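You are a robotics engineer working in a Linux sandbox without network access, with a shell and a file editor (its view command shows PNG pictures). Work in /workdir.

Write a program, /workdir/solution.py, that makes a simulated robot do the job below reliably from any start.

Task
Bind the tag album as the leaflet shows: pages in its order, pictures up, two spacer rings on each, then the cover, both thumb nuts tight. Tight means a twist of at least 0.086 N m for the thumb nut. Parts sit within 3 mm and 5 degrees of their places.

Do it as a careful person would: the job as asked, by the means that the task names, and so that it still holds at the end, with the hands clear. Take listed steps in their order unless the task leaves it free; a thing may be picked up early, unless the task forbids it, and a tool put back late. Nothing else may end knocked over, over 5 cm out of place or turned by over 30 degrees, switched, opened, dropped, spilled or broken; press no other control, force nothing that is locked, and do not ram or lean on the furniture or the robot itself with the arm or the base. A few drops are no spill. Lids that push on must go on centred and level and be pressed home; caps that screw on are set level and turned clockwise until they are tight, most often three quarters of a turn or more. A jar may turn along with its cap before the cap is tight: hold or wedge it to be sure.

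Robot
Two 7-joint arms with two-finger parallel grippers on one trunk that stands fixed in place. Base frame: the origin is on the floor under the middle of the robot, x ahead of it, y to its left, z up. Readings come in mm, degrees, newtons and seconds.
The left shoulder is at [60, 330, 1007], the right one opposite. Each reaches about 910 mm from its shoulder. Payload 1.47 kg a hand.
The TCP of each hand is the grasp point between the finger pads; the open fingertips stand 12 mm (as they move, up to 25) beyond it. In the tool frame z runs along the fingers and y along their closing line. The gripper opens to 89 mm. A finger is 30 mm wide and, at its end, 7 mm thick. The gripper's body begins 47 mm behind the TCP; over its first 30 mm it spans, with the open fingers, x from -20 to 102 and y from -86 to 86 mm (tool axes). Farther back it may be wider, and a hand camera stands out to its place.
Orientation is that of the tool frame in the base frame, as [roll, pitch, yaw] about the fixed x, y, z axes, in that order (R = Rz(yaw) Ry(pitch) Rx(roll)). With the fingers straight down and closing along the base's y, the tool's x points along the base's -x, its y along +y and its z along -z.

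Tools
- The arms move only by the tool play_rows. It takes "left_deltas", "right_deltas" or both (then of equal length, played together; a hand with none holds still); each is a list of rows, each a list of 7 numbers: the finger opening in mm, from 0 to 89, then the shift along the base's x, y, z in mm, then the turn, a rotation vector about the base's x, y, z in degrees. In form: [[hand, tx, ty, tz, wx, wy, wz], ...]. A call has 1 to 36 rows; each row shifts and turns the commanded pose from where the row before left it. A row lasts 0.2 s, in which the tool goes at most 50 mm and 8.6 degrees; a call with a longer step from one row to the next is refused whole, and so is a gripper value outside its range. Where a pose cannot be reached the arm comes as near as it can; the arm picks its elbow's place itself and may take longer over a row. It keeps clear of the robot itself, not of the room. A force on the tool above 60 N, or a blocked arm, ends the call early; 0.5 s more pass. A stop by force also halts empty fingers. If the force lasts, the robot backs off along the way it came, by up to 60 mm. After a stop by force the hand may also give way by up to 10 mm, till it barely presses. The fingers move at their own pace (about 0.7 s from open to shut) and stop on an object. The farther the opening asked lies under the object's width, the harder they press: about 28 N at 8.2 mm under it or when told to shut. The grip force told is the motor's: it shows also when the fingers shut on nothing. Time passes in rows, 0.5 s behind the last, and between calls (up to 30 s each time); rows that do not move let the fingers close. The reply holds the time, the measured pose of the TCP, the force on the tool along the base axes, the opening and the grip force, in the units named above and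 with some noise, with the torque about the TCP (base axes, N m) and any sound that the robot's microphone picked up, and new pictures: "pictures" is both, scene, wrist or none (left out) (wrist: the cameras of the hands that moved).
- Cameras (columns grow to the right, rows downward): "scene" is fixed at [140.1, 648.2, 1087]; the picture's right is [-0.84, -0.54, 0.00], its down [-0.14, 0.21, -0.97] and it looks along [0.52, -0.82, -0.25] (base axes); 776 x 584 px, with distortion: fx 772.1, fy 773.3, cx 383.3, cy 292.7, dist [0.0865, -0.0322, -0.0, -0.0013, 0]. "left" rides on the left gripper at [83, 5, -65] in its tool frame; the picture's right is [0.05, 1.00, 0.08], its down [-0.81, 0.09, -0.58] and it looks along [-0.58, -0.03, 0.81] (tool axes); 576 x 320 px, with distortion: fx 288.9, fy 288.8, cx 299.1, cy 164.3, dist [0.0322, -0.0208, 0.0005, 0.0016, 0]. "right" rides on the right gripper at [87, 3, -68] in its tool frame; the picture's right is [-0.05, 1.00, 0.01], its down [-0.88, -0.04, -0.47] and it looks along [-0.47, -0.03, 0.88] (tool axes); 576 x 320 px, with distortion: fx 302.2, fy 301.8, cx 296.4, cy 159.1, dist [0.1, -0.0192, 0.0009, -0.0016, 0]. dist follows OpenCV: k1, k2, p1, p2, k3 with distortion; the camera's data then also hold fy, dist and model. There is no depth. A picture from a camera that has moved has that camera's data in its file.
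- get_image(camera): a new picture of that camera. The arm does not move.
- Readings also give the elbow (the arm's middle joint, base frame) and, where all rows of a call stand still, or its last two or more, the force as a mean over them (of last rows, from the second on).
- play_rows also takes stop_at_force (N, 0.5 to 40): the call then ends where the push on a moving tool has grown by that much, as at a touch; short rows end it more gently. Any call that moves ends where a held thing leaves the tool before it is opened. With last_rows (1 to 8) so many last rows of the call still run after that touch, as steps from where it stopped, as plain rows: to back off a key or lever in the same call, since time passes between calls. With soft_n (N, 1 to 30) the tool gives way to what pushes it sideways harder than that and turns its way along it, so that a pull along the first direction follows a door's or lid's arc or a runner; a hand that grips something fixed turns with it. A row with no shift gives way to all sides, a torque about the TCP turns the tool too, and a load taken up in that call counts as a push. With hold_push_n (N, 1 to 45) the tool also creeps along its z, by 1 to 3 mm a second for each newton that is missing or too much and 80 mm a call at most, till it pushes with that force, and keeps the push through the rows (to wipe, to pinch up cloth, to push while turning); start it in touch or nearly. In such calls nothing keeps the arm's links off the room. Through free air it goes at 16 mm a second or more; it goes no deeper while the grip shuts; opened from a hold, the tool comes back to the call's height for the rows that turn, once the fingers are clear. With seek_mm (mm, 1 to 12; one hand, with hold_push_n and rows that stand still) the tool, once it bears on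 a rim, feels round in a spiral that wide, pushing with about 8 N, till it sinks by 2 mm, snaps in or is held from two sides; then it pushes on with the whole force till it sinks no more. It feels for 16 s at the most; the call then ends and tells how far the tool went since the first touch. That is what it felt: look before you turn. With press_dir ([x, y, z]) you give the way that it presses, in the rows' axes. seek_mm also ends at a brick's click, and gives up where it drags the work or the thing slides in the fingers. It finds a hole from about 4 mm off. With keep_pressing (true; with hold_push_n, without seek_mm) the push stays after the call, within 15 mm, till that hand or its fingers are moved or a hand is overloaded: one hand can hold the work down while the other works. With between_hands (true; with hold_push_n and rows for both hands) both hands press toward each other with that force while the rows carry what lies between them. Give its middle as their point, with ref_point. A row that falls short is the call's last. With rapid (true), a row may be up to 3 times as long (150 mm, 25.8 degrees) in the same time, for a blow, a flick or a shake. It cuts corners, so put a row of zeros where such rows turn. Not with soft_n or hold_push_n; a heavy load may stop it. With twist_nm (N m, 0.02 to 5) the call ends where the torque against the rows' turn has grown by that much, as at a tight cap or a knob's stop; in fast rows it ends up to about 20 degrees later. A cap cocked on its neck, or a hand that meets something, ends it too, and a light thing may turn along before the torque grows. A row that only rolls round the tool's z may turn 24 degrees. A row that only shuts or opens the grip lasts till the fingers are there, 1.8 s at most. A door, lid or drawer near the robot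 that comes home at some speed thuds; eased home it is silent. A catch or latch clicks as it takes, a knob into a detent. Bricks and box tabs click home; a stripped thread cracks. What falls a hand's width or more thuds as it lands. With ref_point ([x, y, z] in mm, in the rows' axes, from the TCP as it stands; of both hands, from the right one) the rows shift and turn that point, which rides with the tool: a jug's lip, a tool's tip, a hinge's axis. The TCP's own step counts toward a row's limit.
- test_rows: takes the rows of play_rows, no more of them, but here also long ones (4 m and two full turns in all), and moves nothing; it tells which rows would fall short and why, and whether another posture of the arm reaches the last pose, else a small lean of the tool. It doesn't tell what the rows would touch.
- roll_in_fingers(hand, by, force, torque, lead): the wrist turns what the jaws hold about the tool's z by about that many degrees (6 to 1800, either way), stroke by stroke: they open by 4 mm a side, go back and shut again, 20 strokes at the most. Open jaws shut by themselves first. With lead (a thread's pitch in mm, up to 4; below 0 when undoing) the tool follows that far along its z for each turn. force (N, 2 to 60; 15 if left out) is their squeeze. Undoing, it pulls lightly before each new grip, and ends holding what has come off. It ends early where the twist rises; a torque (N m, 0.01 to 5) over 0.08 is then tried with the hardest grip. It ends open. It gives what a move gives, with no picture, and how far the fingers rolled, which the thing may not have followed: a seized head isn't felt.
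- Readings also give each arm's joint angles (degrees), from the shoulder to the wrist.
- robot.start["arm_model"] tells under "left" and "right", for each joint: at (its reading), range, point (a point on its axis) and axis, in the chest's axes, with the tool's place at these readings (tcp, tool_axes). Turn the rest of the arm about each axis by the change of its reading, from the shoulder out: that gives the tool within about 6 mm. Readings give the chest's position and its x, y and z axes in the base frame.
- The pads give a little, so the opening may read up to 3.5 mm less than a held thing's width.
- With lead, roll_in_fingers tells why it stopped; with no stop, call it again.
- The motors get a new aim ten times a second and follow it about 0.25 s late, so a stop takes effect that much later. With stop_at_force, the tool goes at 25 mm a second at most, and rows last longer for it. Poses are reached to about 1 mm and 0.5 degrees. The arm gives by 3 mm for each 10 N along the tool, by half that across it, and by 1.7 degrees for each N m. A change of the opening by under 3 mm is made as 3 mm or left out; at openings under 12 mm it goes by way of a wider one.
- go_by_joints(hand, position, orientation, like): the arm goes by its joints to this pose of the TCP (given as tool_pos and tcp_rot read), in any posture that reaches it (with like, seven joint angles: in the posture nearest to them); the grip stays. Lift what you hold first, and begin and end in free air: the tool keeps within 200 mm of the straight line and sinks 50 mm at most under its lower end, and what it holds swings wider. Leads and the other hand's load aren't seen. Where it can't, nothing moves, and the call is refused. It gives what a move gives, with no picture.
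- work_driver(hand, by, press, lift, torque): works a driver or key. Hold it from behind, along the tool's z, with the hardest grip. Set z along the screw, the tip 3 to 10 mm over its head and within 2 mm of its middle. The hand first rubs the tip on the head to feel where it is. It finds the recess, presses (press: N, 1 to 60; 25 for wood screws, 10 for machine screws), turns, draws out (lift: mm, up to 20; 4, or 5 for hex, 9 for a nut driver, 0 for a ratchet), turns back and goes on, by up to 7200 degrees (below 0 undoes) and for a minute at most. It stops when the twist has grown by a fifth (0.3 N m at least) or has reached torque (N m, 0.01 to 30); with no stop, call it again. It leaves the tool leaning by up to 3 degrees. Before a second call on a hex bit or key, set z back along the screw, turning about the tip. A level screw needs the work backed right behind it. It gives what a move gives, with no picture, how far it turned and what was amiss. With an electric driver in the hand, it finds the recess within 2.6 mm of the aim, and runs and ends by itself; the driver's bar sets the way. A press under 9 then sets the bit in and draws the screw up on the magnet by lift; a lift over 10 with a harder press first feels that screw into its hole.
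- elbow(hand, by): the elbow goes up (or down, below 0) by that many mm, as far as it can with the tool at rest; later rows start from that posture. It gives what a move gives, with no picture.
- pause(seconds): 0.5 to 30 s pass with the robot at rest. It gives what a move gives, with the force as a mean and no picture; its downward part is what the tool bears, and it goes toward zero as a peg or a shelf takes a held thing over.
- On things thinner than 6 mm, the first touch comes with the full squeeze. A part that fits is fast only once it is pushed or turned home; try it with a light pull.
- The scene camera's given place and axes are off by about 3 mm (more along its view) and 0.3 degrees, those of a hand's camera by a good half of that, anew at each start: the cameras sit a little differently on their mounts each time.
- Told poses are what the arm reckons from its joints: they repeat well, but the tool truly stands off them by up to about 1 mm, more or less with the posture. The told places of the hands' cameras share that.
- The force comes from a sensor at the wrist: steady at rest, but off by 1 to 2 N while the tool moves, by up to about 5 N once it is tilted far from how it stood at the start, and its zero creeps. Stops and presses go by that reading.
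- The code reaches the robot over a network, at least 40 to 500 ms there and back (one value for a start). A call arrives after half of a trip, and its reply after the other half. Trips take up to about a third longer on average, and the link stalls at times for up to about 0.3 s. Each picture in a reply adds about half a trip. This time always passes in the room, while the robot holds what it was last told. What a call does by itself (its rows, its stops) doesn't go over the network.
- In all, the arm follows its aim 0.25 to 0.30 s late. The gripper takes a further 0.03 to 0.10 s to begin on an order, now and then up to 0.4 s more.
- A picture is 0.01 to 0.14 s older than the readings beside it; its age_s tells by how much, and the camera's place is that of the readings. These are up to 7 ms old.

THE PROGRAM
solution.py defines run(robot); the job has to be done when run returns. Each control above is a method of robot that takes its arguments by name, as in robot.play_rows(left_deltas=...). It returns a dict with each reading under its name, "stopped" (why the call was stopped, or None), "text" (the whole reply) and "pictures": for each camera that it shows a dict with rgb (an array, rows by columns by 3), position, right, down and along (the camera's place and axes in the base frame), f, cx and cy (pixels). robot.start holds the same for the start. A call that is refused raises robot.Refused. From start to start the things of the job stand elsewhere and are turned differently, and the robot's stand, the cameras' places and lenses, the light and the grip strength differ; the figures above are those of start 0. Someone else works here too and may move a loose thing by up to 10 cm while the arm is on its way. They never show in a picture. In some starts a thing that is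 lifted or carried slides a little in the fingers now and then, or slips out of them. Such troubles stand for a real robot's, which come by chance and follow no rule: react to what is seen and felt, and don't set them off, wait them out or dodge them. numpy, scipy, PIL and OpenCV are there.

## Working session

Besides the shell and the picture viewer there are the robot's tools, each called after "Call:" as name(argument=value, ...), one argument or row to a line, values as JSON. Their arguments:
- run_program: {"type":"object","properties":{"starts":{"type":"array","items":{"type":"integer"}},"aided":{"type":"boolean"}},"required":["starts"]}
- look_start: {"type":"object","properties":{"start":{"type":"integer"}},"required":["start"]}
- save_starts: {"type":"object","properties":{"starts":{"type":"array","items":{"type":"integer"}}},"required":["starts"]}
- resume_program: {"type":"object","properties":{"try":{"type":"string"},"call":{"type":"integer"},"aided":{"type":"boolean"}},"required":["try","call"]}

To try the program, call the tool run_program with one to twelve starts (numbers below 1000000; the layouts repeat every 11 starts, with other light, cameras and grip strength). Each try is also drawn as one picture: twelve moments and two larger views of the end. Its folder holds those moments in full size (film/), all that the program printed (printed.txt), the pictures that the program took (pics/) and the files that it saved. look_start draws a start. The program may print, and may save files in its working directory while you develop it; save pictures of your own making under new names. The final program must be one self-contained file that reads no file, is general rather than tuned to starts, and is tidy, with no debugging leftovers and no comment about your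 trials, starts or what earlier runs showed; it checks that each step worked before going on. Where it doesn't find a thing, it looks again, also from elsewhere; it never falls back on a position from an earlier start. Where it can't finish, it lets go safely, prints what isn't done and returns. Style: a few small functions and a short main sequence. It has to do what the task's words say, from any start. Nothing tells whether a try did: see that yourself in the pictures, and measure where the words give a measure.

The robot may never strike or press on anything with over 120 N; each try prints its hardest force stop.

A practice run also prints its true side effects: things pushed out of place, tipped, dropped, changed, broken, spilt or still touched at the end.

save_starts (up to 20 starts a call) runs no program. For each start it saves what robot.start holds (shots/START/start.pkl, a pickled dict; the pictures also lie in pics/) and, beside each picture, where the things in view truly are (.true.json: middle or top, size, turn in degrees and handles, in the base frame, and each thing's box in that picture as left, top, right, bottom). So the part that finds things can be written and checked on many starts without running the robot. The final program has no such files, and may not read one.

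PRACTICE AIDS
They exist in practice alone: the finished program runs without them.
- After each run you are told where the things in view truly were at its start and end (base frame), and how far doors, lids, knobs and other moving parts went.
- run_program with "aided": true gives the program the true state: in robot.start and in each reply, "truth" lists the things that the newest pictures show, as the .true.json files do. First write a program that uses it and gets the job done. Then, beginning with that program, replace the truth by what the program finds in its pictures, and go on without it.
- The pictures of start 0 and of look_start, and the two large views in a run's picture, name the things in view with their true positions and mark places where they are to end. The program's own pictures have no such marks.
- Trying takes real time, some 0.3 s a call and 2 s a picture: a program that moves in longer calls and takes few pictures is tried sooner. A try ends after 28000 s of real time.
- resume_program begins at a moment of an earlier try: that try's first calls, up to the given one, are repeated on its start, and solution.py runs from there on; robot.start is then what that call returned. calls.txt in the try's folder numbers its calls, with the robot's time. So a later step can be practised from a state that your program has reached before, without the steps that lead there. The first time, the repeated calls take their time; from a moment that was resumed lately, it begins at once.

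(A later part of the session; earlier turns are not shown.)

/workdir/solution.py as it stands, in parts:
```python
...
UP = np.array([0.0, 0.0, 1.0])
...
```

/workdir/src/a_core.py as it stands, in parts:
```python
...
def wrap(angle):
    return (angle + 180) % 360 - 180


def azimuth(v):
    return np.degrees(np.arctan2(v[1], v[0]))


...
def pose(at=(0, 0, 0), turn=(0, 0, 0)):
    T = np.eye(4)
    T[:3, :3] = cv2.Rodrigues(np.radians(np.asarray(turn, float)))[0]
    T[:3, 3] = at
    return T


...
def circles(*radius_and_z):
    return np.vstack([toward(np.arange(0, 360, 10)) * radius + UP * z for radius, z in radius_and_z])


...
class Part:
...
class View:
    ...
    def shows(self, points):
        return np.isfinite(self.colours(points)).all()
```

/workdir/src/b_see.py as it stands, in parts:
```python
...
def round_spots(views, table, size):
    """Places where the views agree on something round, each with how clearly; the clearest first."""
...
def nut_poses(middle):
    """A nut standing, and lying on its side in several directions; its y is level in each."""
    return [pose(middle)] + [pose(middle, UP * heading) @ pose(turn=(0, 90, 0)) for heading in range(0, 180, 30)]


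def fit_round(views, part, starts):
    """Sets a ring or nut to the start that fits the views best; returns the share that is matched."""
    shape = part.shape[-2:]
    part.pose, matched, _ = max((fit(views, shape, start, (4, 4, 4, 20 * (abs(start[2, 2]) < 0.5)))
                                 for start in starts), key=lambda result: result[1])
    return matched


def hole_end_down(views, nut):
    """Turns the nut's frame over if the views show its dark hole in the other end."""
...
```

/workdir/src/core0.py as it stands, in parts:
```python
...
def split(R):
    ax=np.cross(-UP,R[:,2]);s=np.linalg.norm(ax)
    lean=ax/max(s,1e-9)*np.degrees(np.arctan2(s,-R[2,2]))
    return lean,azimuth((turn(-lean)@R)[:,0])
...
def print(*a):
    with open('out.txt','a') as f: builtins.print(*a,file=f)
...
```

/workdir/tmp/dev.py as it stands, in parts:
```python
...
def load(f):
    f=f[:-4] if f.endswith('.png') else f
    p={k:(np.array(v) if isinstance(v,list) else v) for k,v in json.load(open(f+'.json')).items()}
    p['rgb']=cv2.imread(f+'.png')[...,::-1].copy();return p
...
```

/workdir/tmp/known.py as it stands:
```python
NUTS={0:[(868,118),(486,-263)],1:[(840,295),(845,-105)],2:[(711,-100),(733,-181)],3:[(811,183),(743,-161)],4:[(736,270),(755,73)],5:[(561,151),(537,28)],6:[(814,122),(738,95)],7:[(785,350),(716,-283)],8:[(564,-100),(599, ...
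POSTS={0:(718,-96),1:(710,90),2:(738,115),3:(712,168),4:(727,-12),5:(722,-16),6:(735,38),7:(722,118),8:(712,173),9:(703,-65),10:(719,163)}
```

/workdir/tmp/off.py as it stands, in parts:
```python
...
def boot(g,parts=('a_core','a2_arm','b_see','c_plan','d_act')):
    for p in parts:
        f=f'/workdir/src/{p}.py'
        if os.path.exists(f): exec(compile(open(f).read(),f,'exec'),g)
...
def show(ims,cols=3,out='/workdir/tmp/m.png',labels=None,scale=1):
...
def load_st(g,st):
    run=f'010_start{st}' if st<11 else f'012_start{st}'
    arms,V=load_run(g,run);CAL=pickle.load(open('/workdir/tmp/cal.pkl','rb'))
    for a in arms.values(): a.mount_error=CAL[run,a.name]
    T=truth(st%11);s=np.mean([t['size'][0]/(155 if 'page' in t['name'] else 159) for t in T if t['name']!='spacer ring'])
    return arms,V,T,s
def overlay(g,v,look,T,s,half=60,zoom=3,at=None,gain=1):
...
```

View /workdir/tmp/m.png

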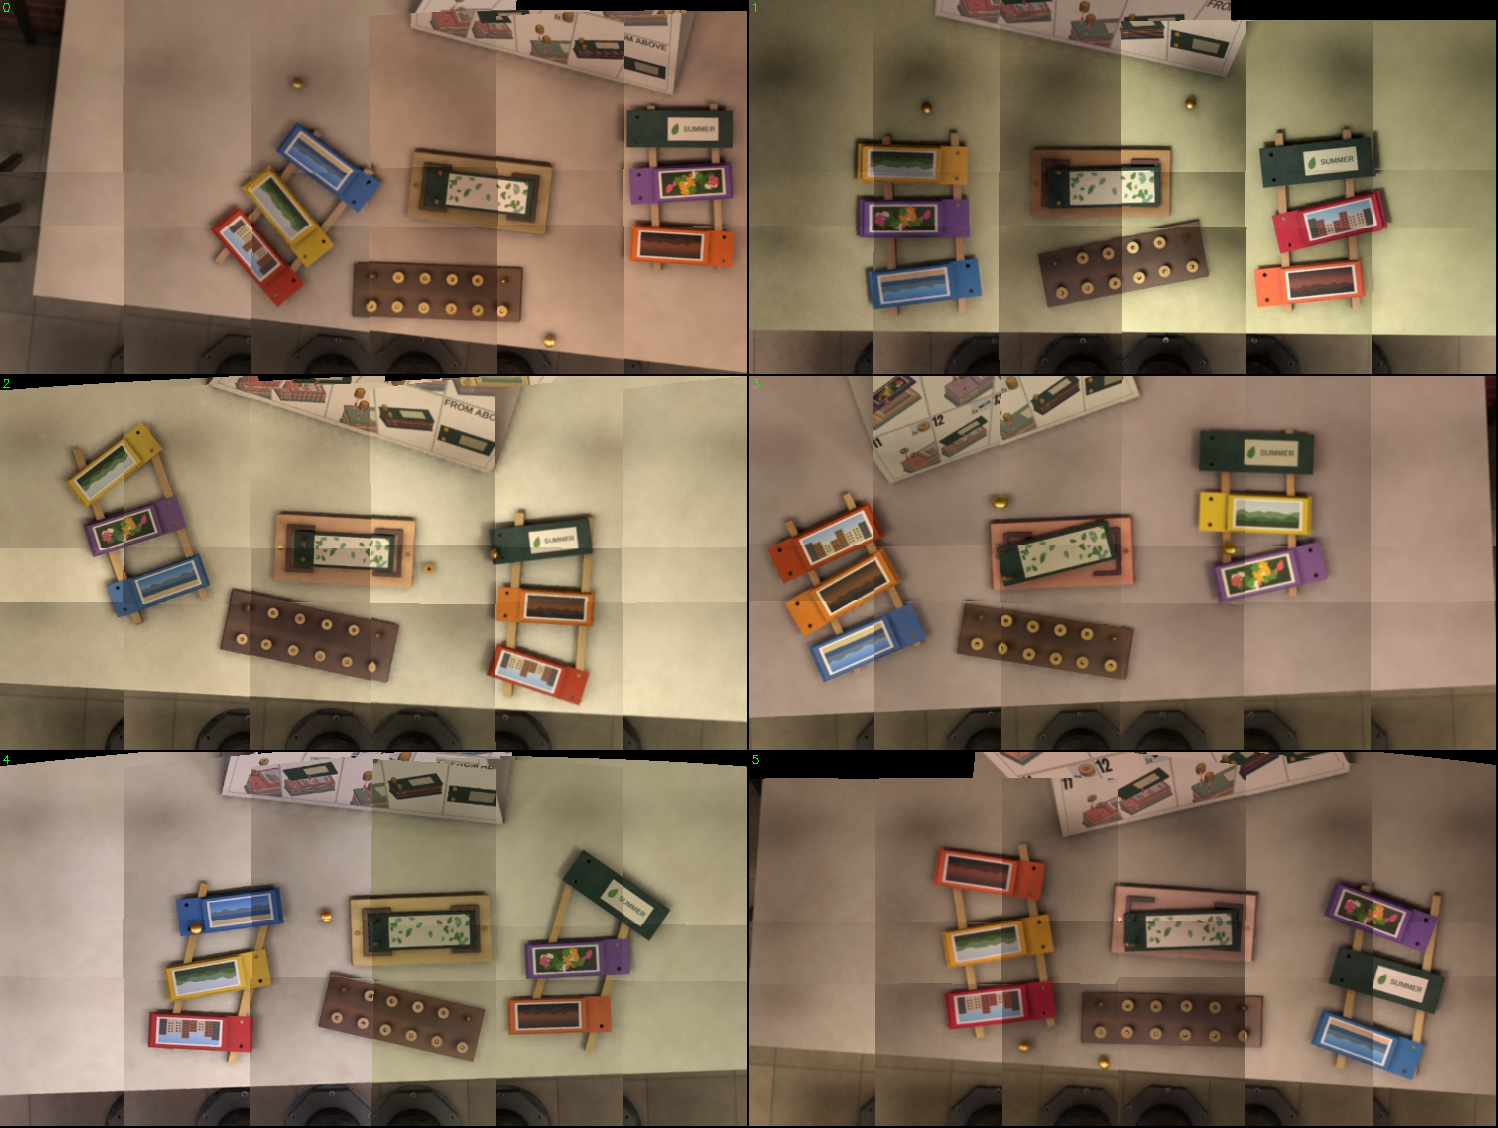

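```bash
cd /workdir && cat > tmp/t19.py <<'E'
import sys;sys.path.insert(0,'tmp')
from off import *
import re
boot(globals())
S=pickle.load(open('shots/0/start.pkl','rb'));print(S['arm_model']['left']['range'],S['arm_model']['right']['range'])
def posture(sh,T):
    s=(sh-T[:3,3])@T[:3,:3];span=s-np.r_[s[:2]/norm(s[:2])*76,-246.8];d=norm(span)
    e=.55*span+T[2,:3]*np.sqrt(max(298**2-(.46*d)**2,0))
    return 647.5-d,np.degrees(np.arctan2(norm(e[:2]),-e[2])),azimuth(-e)
R=[]
for st in range(11,22):
    D=pickle.load(open(f'runs/012_start{st}/views.pkl','rb'))
    J={int(l.split()[0]):eval(re.search(r'J (\[.*?\])',l)[1]) for l in open(f'runs/012_start{st}/out.txt') if ' J [' in l}
    for d in D:
        if d['call'] in J:
            sd=1 if d['arm']=='left' else -1
            R.append([*posture(np.array([60,330*sd,1007]),d['tool']),sd,*J[d['call']]])
R=np.array(R)
print(len(R),'bend err',np.percentile(R[:,1]-R[:,9],(0,1,10,50,90,99,100)))
for sd in(1,-1):
  r=R[R[:,3]==sd];print([np.percentile(wrap(r[:,2]*k-r[:,10]),(0,1,10,50,90,99,100)) for k in(1,-1)])
print(R[:,4:].min(0),R[:,4:].max(0))
E
python tmp/t19.py
cat > tmp/t20.py <<'E'
import sys;sys.path.insert(0,'tmp')
from off import *
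import warnings;warnings.simplefilter('ignore')
import known
boot(globals())
ims=[];L=[]
for st in range(11,22):
    arms,V,T,s=load_st(globals(),st);z=np.mean([t['foot_top_z'][0] for t in T if 'page' in t['name']])
    S=[v for v in V if 'survey' in v.tag]
    F=round_spots(S,z-12.3,s)
    for c in known.NUTS[st%11]:
        p=min((p for p,q in F),key=lambda p:norm(p[:2]-c))
        N=[v for v in V if 'nut' in v.tag and norm(v.eye-p)<200 and v.shows(p+circles((9,0)))][:5]
        nut=Part('nut',pose(p),s)
        ms=[fit(N[1:4],nut.shape,t,(4,4,4,20*(abs(t[2,2])<.5)))[1] for t in nut_poses(p)]
        m=fit_round(N[1:4],nut,nut_poses(p));hole_end_down(N[1:4],nut)
        print(st,len(N),np.array(ms),nut.pose[:3,2],round(hole_end_down.e,2),nut.at-p,round(nut.at[2]-z+12.3,1))
        for v in N[1:4]: ims.append(overlay(globals(),v,nut.shape,nut.pose,1,half=26,zoom=3,gain=0));L.append(st)
show(ims,9,labels=L)
E
python tmp/t20.py
```

```text
[[-175.0, 175.0], [-116.0, 118.0], [-175.0, 175.0], [-3.0, 181.0], [-175.0, 175.0], [-95.0, 178.0], [-175.0, 175.0]] [[-175.0, 175.0], [-116.0, 118.0], [-175.0, 175.0], [-3.0, 181.0], [-175.0, 175.0], [-95.0, 178.0], [-175.0, 175.0]]
638 bend err [-5.01 -4.5   2.91 11.47 14.   14.85 15.25]
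[array([-10.76,  -8.68,  -2.65,   4.  ,  10.59,  15.28,  16.03]), array([-177.95, -164.92, -133.59,   -1.1 ,  141.45,  165.93,  171.25])]
[array([-175.71, -170.09, -133.82,   -2.96,  135.3 ,  164.21,  169.  ]), array([-14.12, -13.03,  -6.21,   0.35,   5.03,   8.48,   9.28])]
[ -19.   -9.  -43.   43.  -28.   19. -141.] [ 74.  66.  33. 141.  35.  80. 137.]
11 5 [0.66 0.39 0.4  0.51 0.5  0.45 0.43] [0. 0. 1.] -0.31 [-0.14  0.01 -5.09] 6.9
11 5 [0.92 0.47 0.44 0.51 0.38 0.4  0.6 ] [0. 0. 1.] -0.28 [-2.44  0.16 -0.02] 6.0
12 5 [0.79 0.46 0.48 0.4  0.46 0.53 0.39] [0. 0. 1.] -0.28 [ 0.86  0.81 -5.96] 6.0
12 5 [0.73 0.43 0.39 0.41 0.35 0.35 0.4 ] [0. 0. 1.] -0.29 [ 1.34  0.09 -7.02] 2.0
13 5 [0.88 0.37 0.42 0.27 0.33 0.42 0.31] [ 0.  0. -1.] 0.61 [-0.17  0.26 -5.44] 9.6
13 5 [0.39 0.33 0.32 0.3  0.34 0.36 0.37] [0. 0. 1.] -0.02 [1.03 0.15 3.86] 33.9
14 5 [0.84 0.54 0.48 0.54 0.51 0.51 0.44] [0. 0. 1.] -0.25 [ 0.14 -0.21 -4.22] 7.8
14 5 [0.77 0.34 0.31 0.3  0.35 0.37 0.28] [0. 0. 1.] -0.29 [-0.52 -0.7  -7.11] 19.9
15 5 [0.89 0.43 0.52 0.49 0.52 0.46 0.51] [0. 0. 1.] -0.27 [-0.92  0.18 -4.  ] 20.0
15 5 [0.94 0.45 0.42 0.54 0.53 0.41 0.43] [0. 0. 1.] -0.32 [ 0.01 -0.46 -5.34] 6.7
16 5 [0.87 0.42 0.55 0.49 0.47 0.47 0.43] [0. 0. 1.] -0.28 [ 0.42 -0.37  1.11] 7.1
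16 5 [0.82 0.52 0.47 0.42 0.52 0.47 0.49] [0. 0. 1.] -0.28 [-1.6   0.21 -1.88] 7.1
17 5 [0.84 0.47 0.42 0.59 0.59 0.48 0.5 ] [0. 0. 1.] -0.26 [ 0.65 -0.45 -2.22] 6.8
17 5 [0.81 0.41 0.46 0.59 0.57 0.48 0.38] [0. 0. 1.] -0.28 [ 0.21 -0.47  0.78] 6.8
18 5 [0.9  0.4  0.4  0.4  0.35 0.49 0.48] [ 0.  0. -1.] 0.61 [ 0.41  0.76 -5.61] 9.4
18 5 [0.93 0.51 0.51 0.5  0.46 0.59 0.57] [0. 0. 1.] -0.27 [-0.92  0.06 -7.18] 7.8
19 5 [0.76 0.25 0.23 0.31 0.35 0.29 0.31] [ 0.  0. -1.] 0.53 [ 0.02  0.15 -4.85] 10.2
19 5 [0.78 0.35 0.46 0.46 0.46 0.48 0.43] [0. 0. 1.] -0.29 [ 0.41 -0.71 -3.05] 6.0
20 5 [0.83 0.32 0.39 0.39 0.41 0.5  0.33] [0. 0. 1.] -0.3 [ 0.13  0.6  -5.88] 18.1
20 5 [0.92 0.49 0.55 0.61 0.35 0.58 0.56] [0. 0. 1.] -0.29 [-0.25 -0.07  3.15] 6.1
21 5 [0.94 0.52 0.56 0.55 0.53 0.51 0.53] [0. 0. 1.] -0.27 [-1.51 -1.03 -4.83] 7.2
21 5 [1.   0.43 0.45 0.49 0.46 0.51 0.51] [0. 0. 1.] -0.28 [ 0.03 -0.05  0.81] 6.8
```

View /workdir/tmp/m.png

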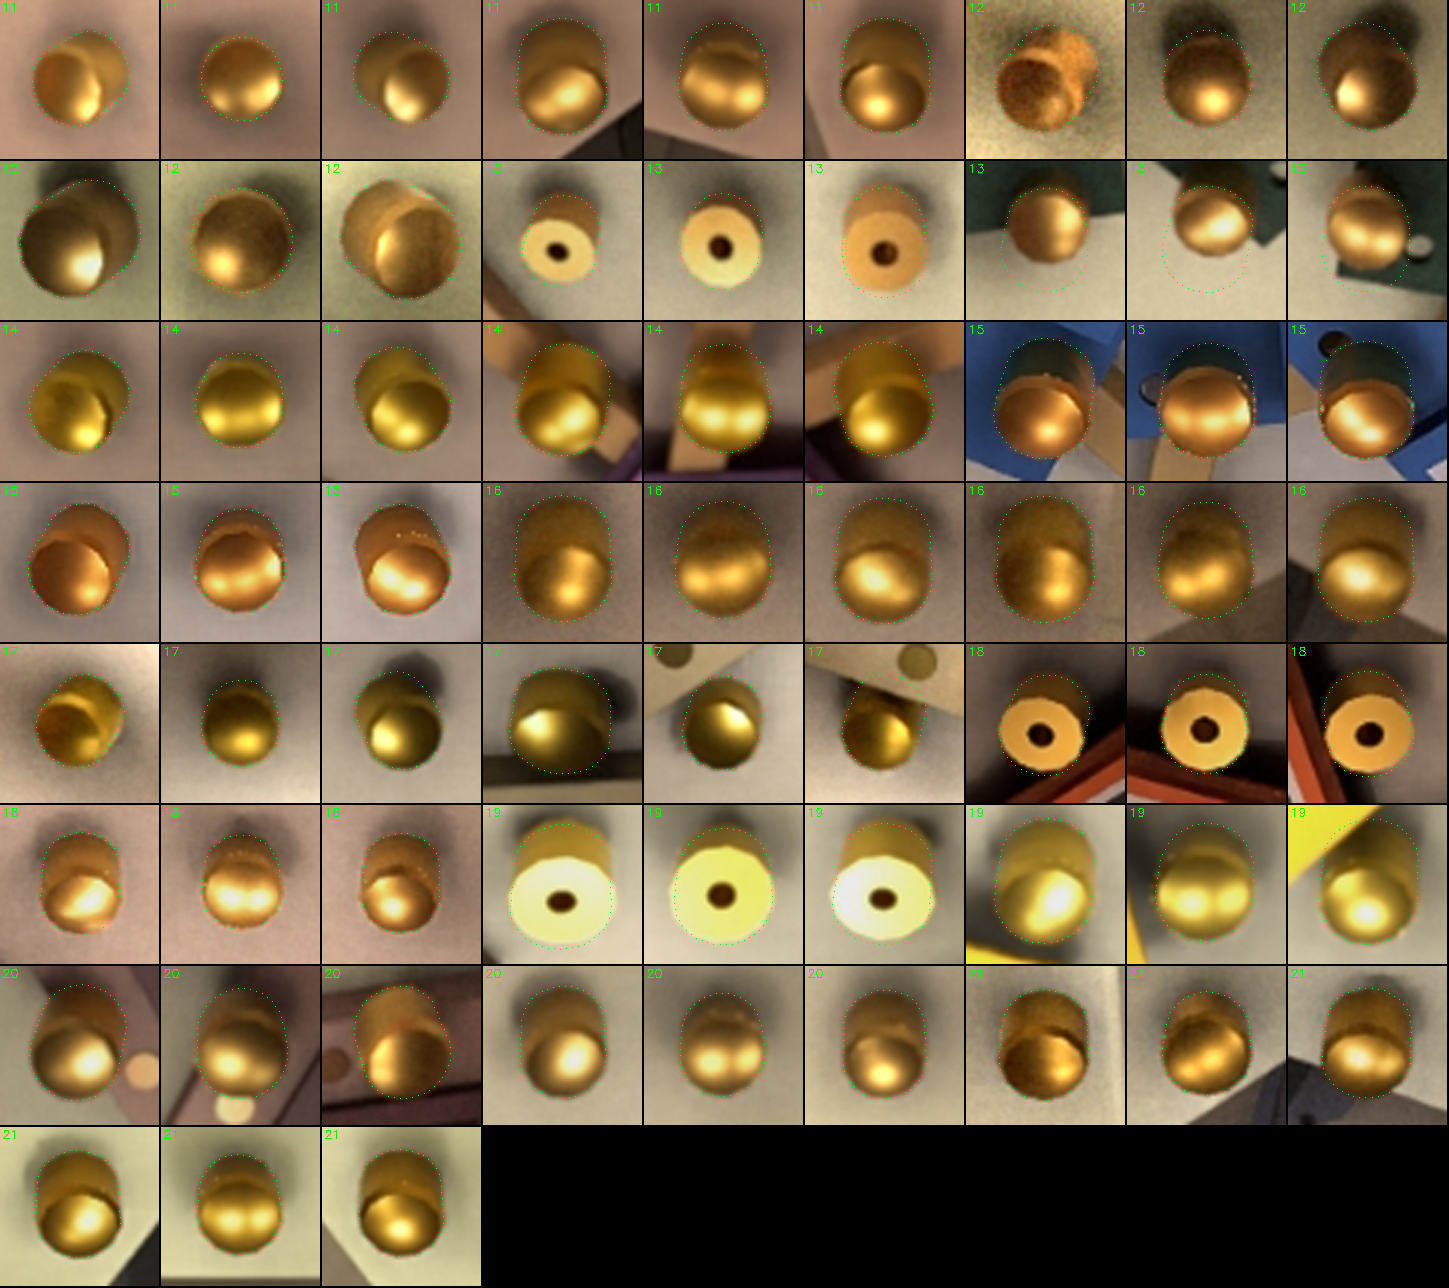

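```bash
cd /workdir && cat > tmp/t21.py <<'E'
import sys;sys.path.insert(0,'tmp')
from off import *
import warnings;warnings.simplefilter('ignore')
import known
boot(globals())
ims=[];L=[]
for st in (13,18,19,16,21):
    arms,V,T,s=load_st(globals(),st);z=np.mean([t['foot_top_z'][0] for t in T if 'page' in t['name']])
    S=[v for v in V if 'survey' in v.tag]
    F=round_spots(S,z-12.3,s)
    for c in known.NUTS[st%11][:1]:
        p=min((p for p,q in F),key=lambda p:norm(p[:2]-c))
        N=[v for v in V if 'nut' in v.tag and norm(v.eye-p)<200 and v.shows(p+circles((9,0)))][:5]
        nut=Part('nut',pose(p),s);fit_round(N,nut,[pose(p-4*UP,(180*(st in(13,18,19)),0,0))])
        H,m,k=fit(N,[(circles((2.5*s,0)),-1),(circles((8.15*s,0)),0)],pose(nut.at+UP*6.7),(3,3,3,0,0,0,.05))
        print(st,s,H[2,3]-z+12.3,m,k,nut.at[2]-z+12.3)
        O=sorted([v for v in V if v.shows(p+circles((12,0))) and norm(v.eye-p)<330],key=lambda v:(v.eye-p)[2]/norm(v.eye-p))[:4]
        for v in [N[0],N[4]]+O: ims.append(overlay(globals(),v,nut.shape,nut.pose,1,half=22,zoom=4,gain=0));L.append((st,round(np.degrees(np.arccos((v.eye-p)[2]/norm(v.eye-p))))))
show(ims,6,labels=L)
E
python tmp/t21.py
```

```text
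13 0.9486035030770271 14.101131798076995 0.9603563069331984 1.0178769139956736 8.166837189748708
18 1.0128491242307431 14.246566353124127 0.9812734082397003 1.0258910516808726 8.018470410566966
19 1.0385473726922296 14.36896324299271 0.6910855219914362 1.0326674835938967 8.730402482054888
16 1.0449719348076012 14.323352573046282 0.6868799382990057 0.9080239284115004 7.135876908438764
21 1.0267464664908366 14.0842429606917 0.69151059046448 0.9178068697305737 7.070084403178431
```

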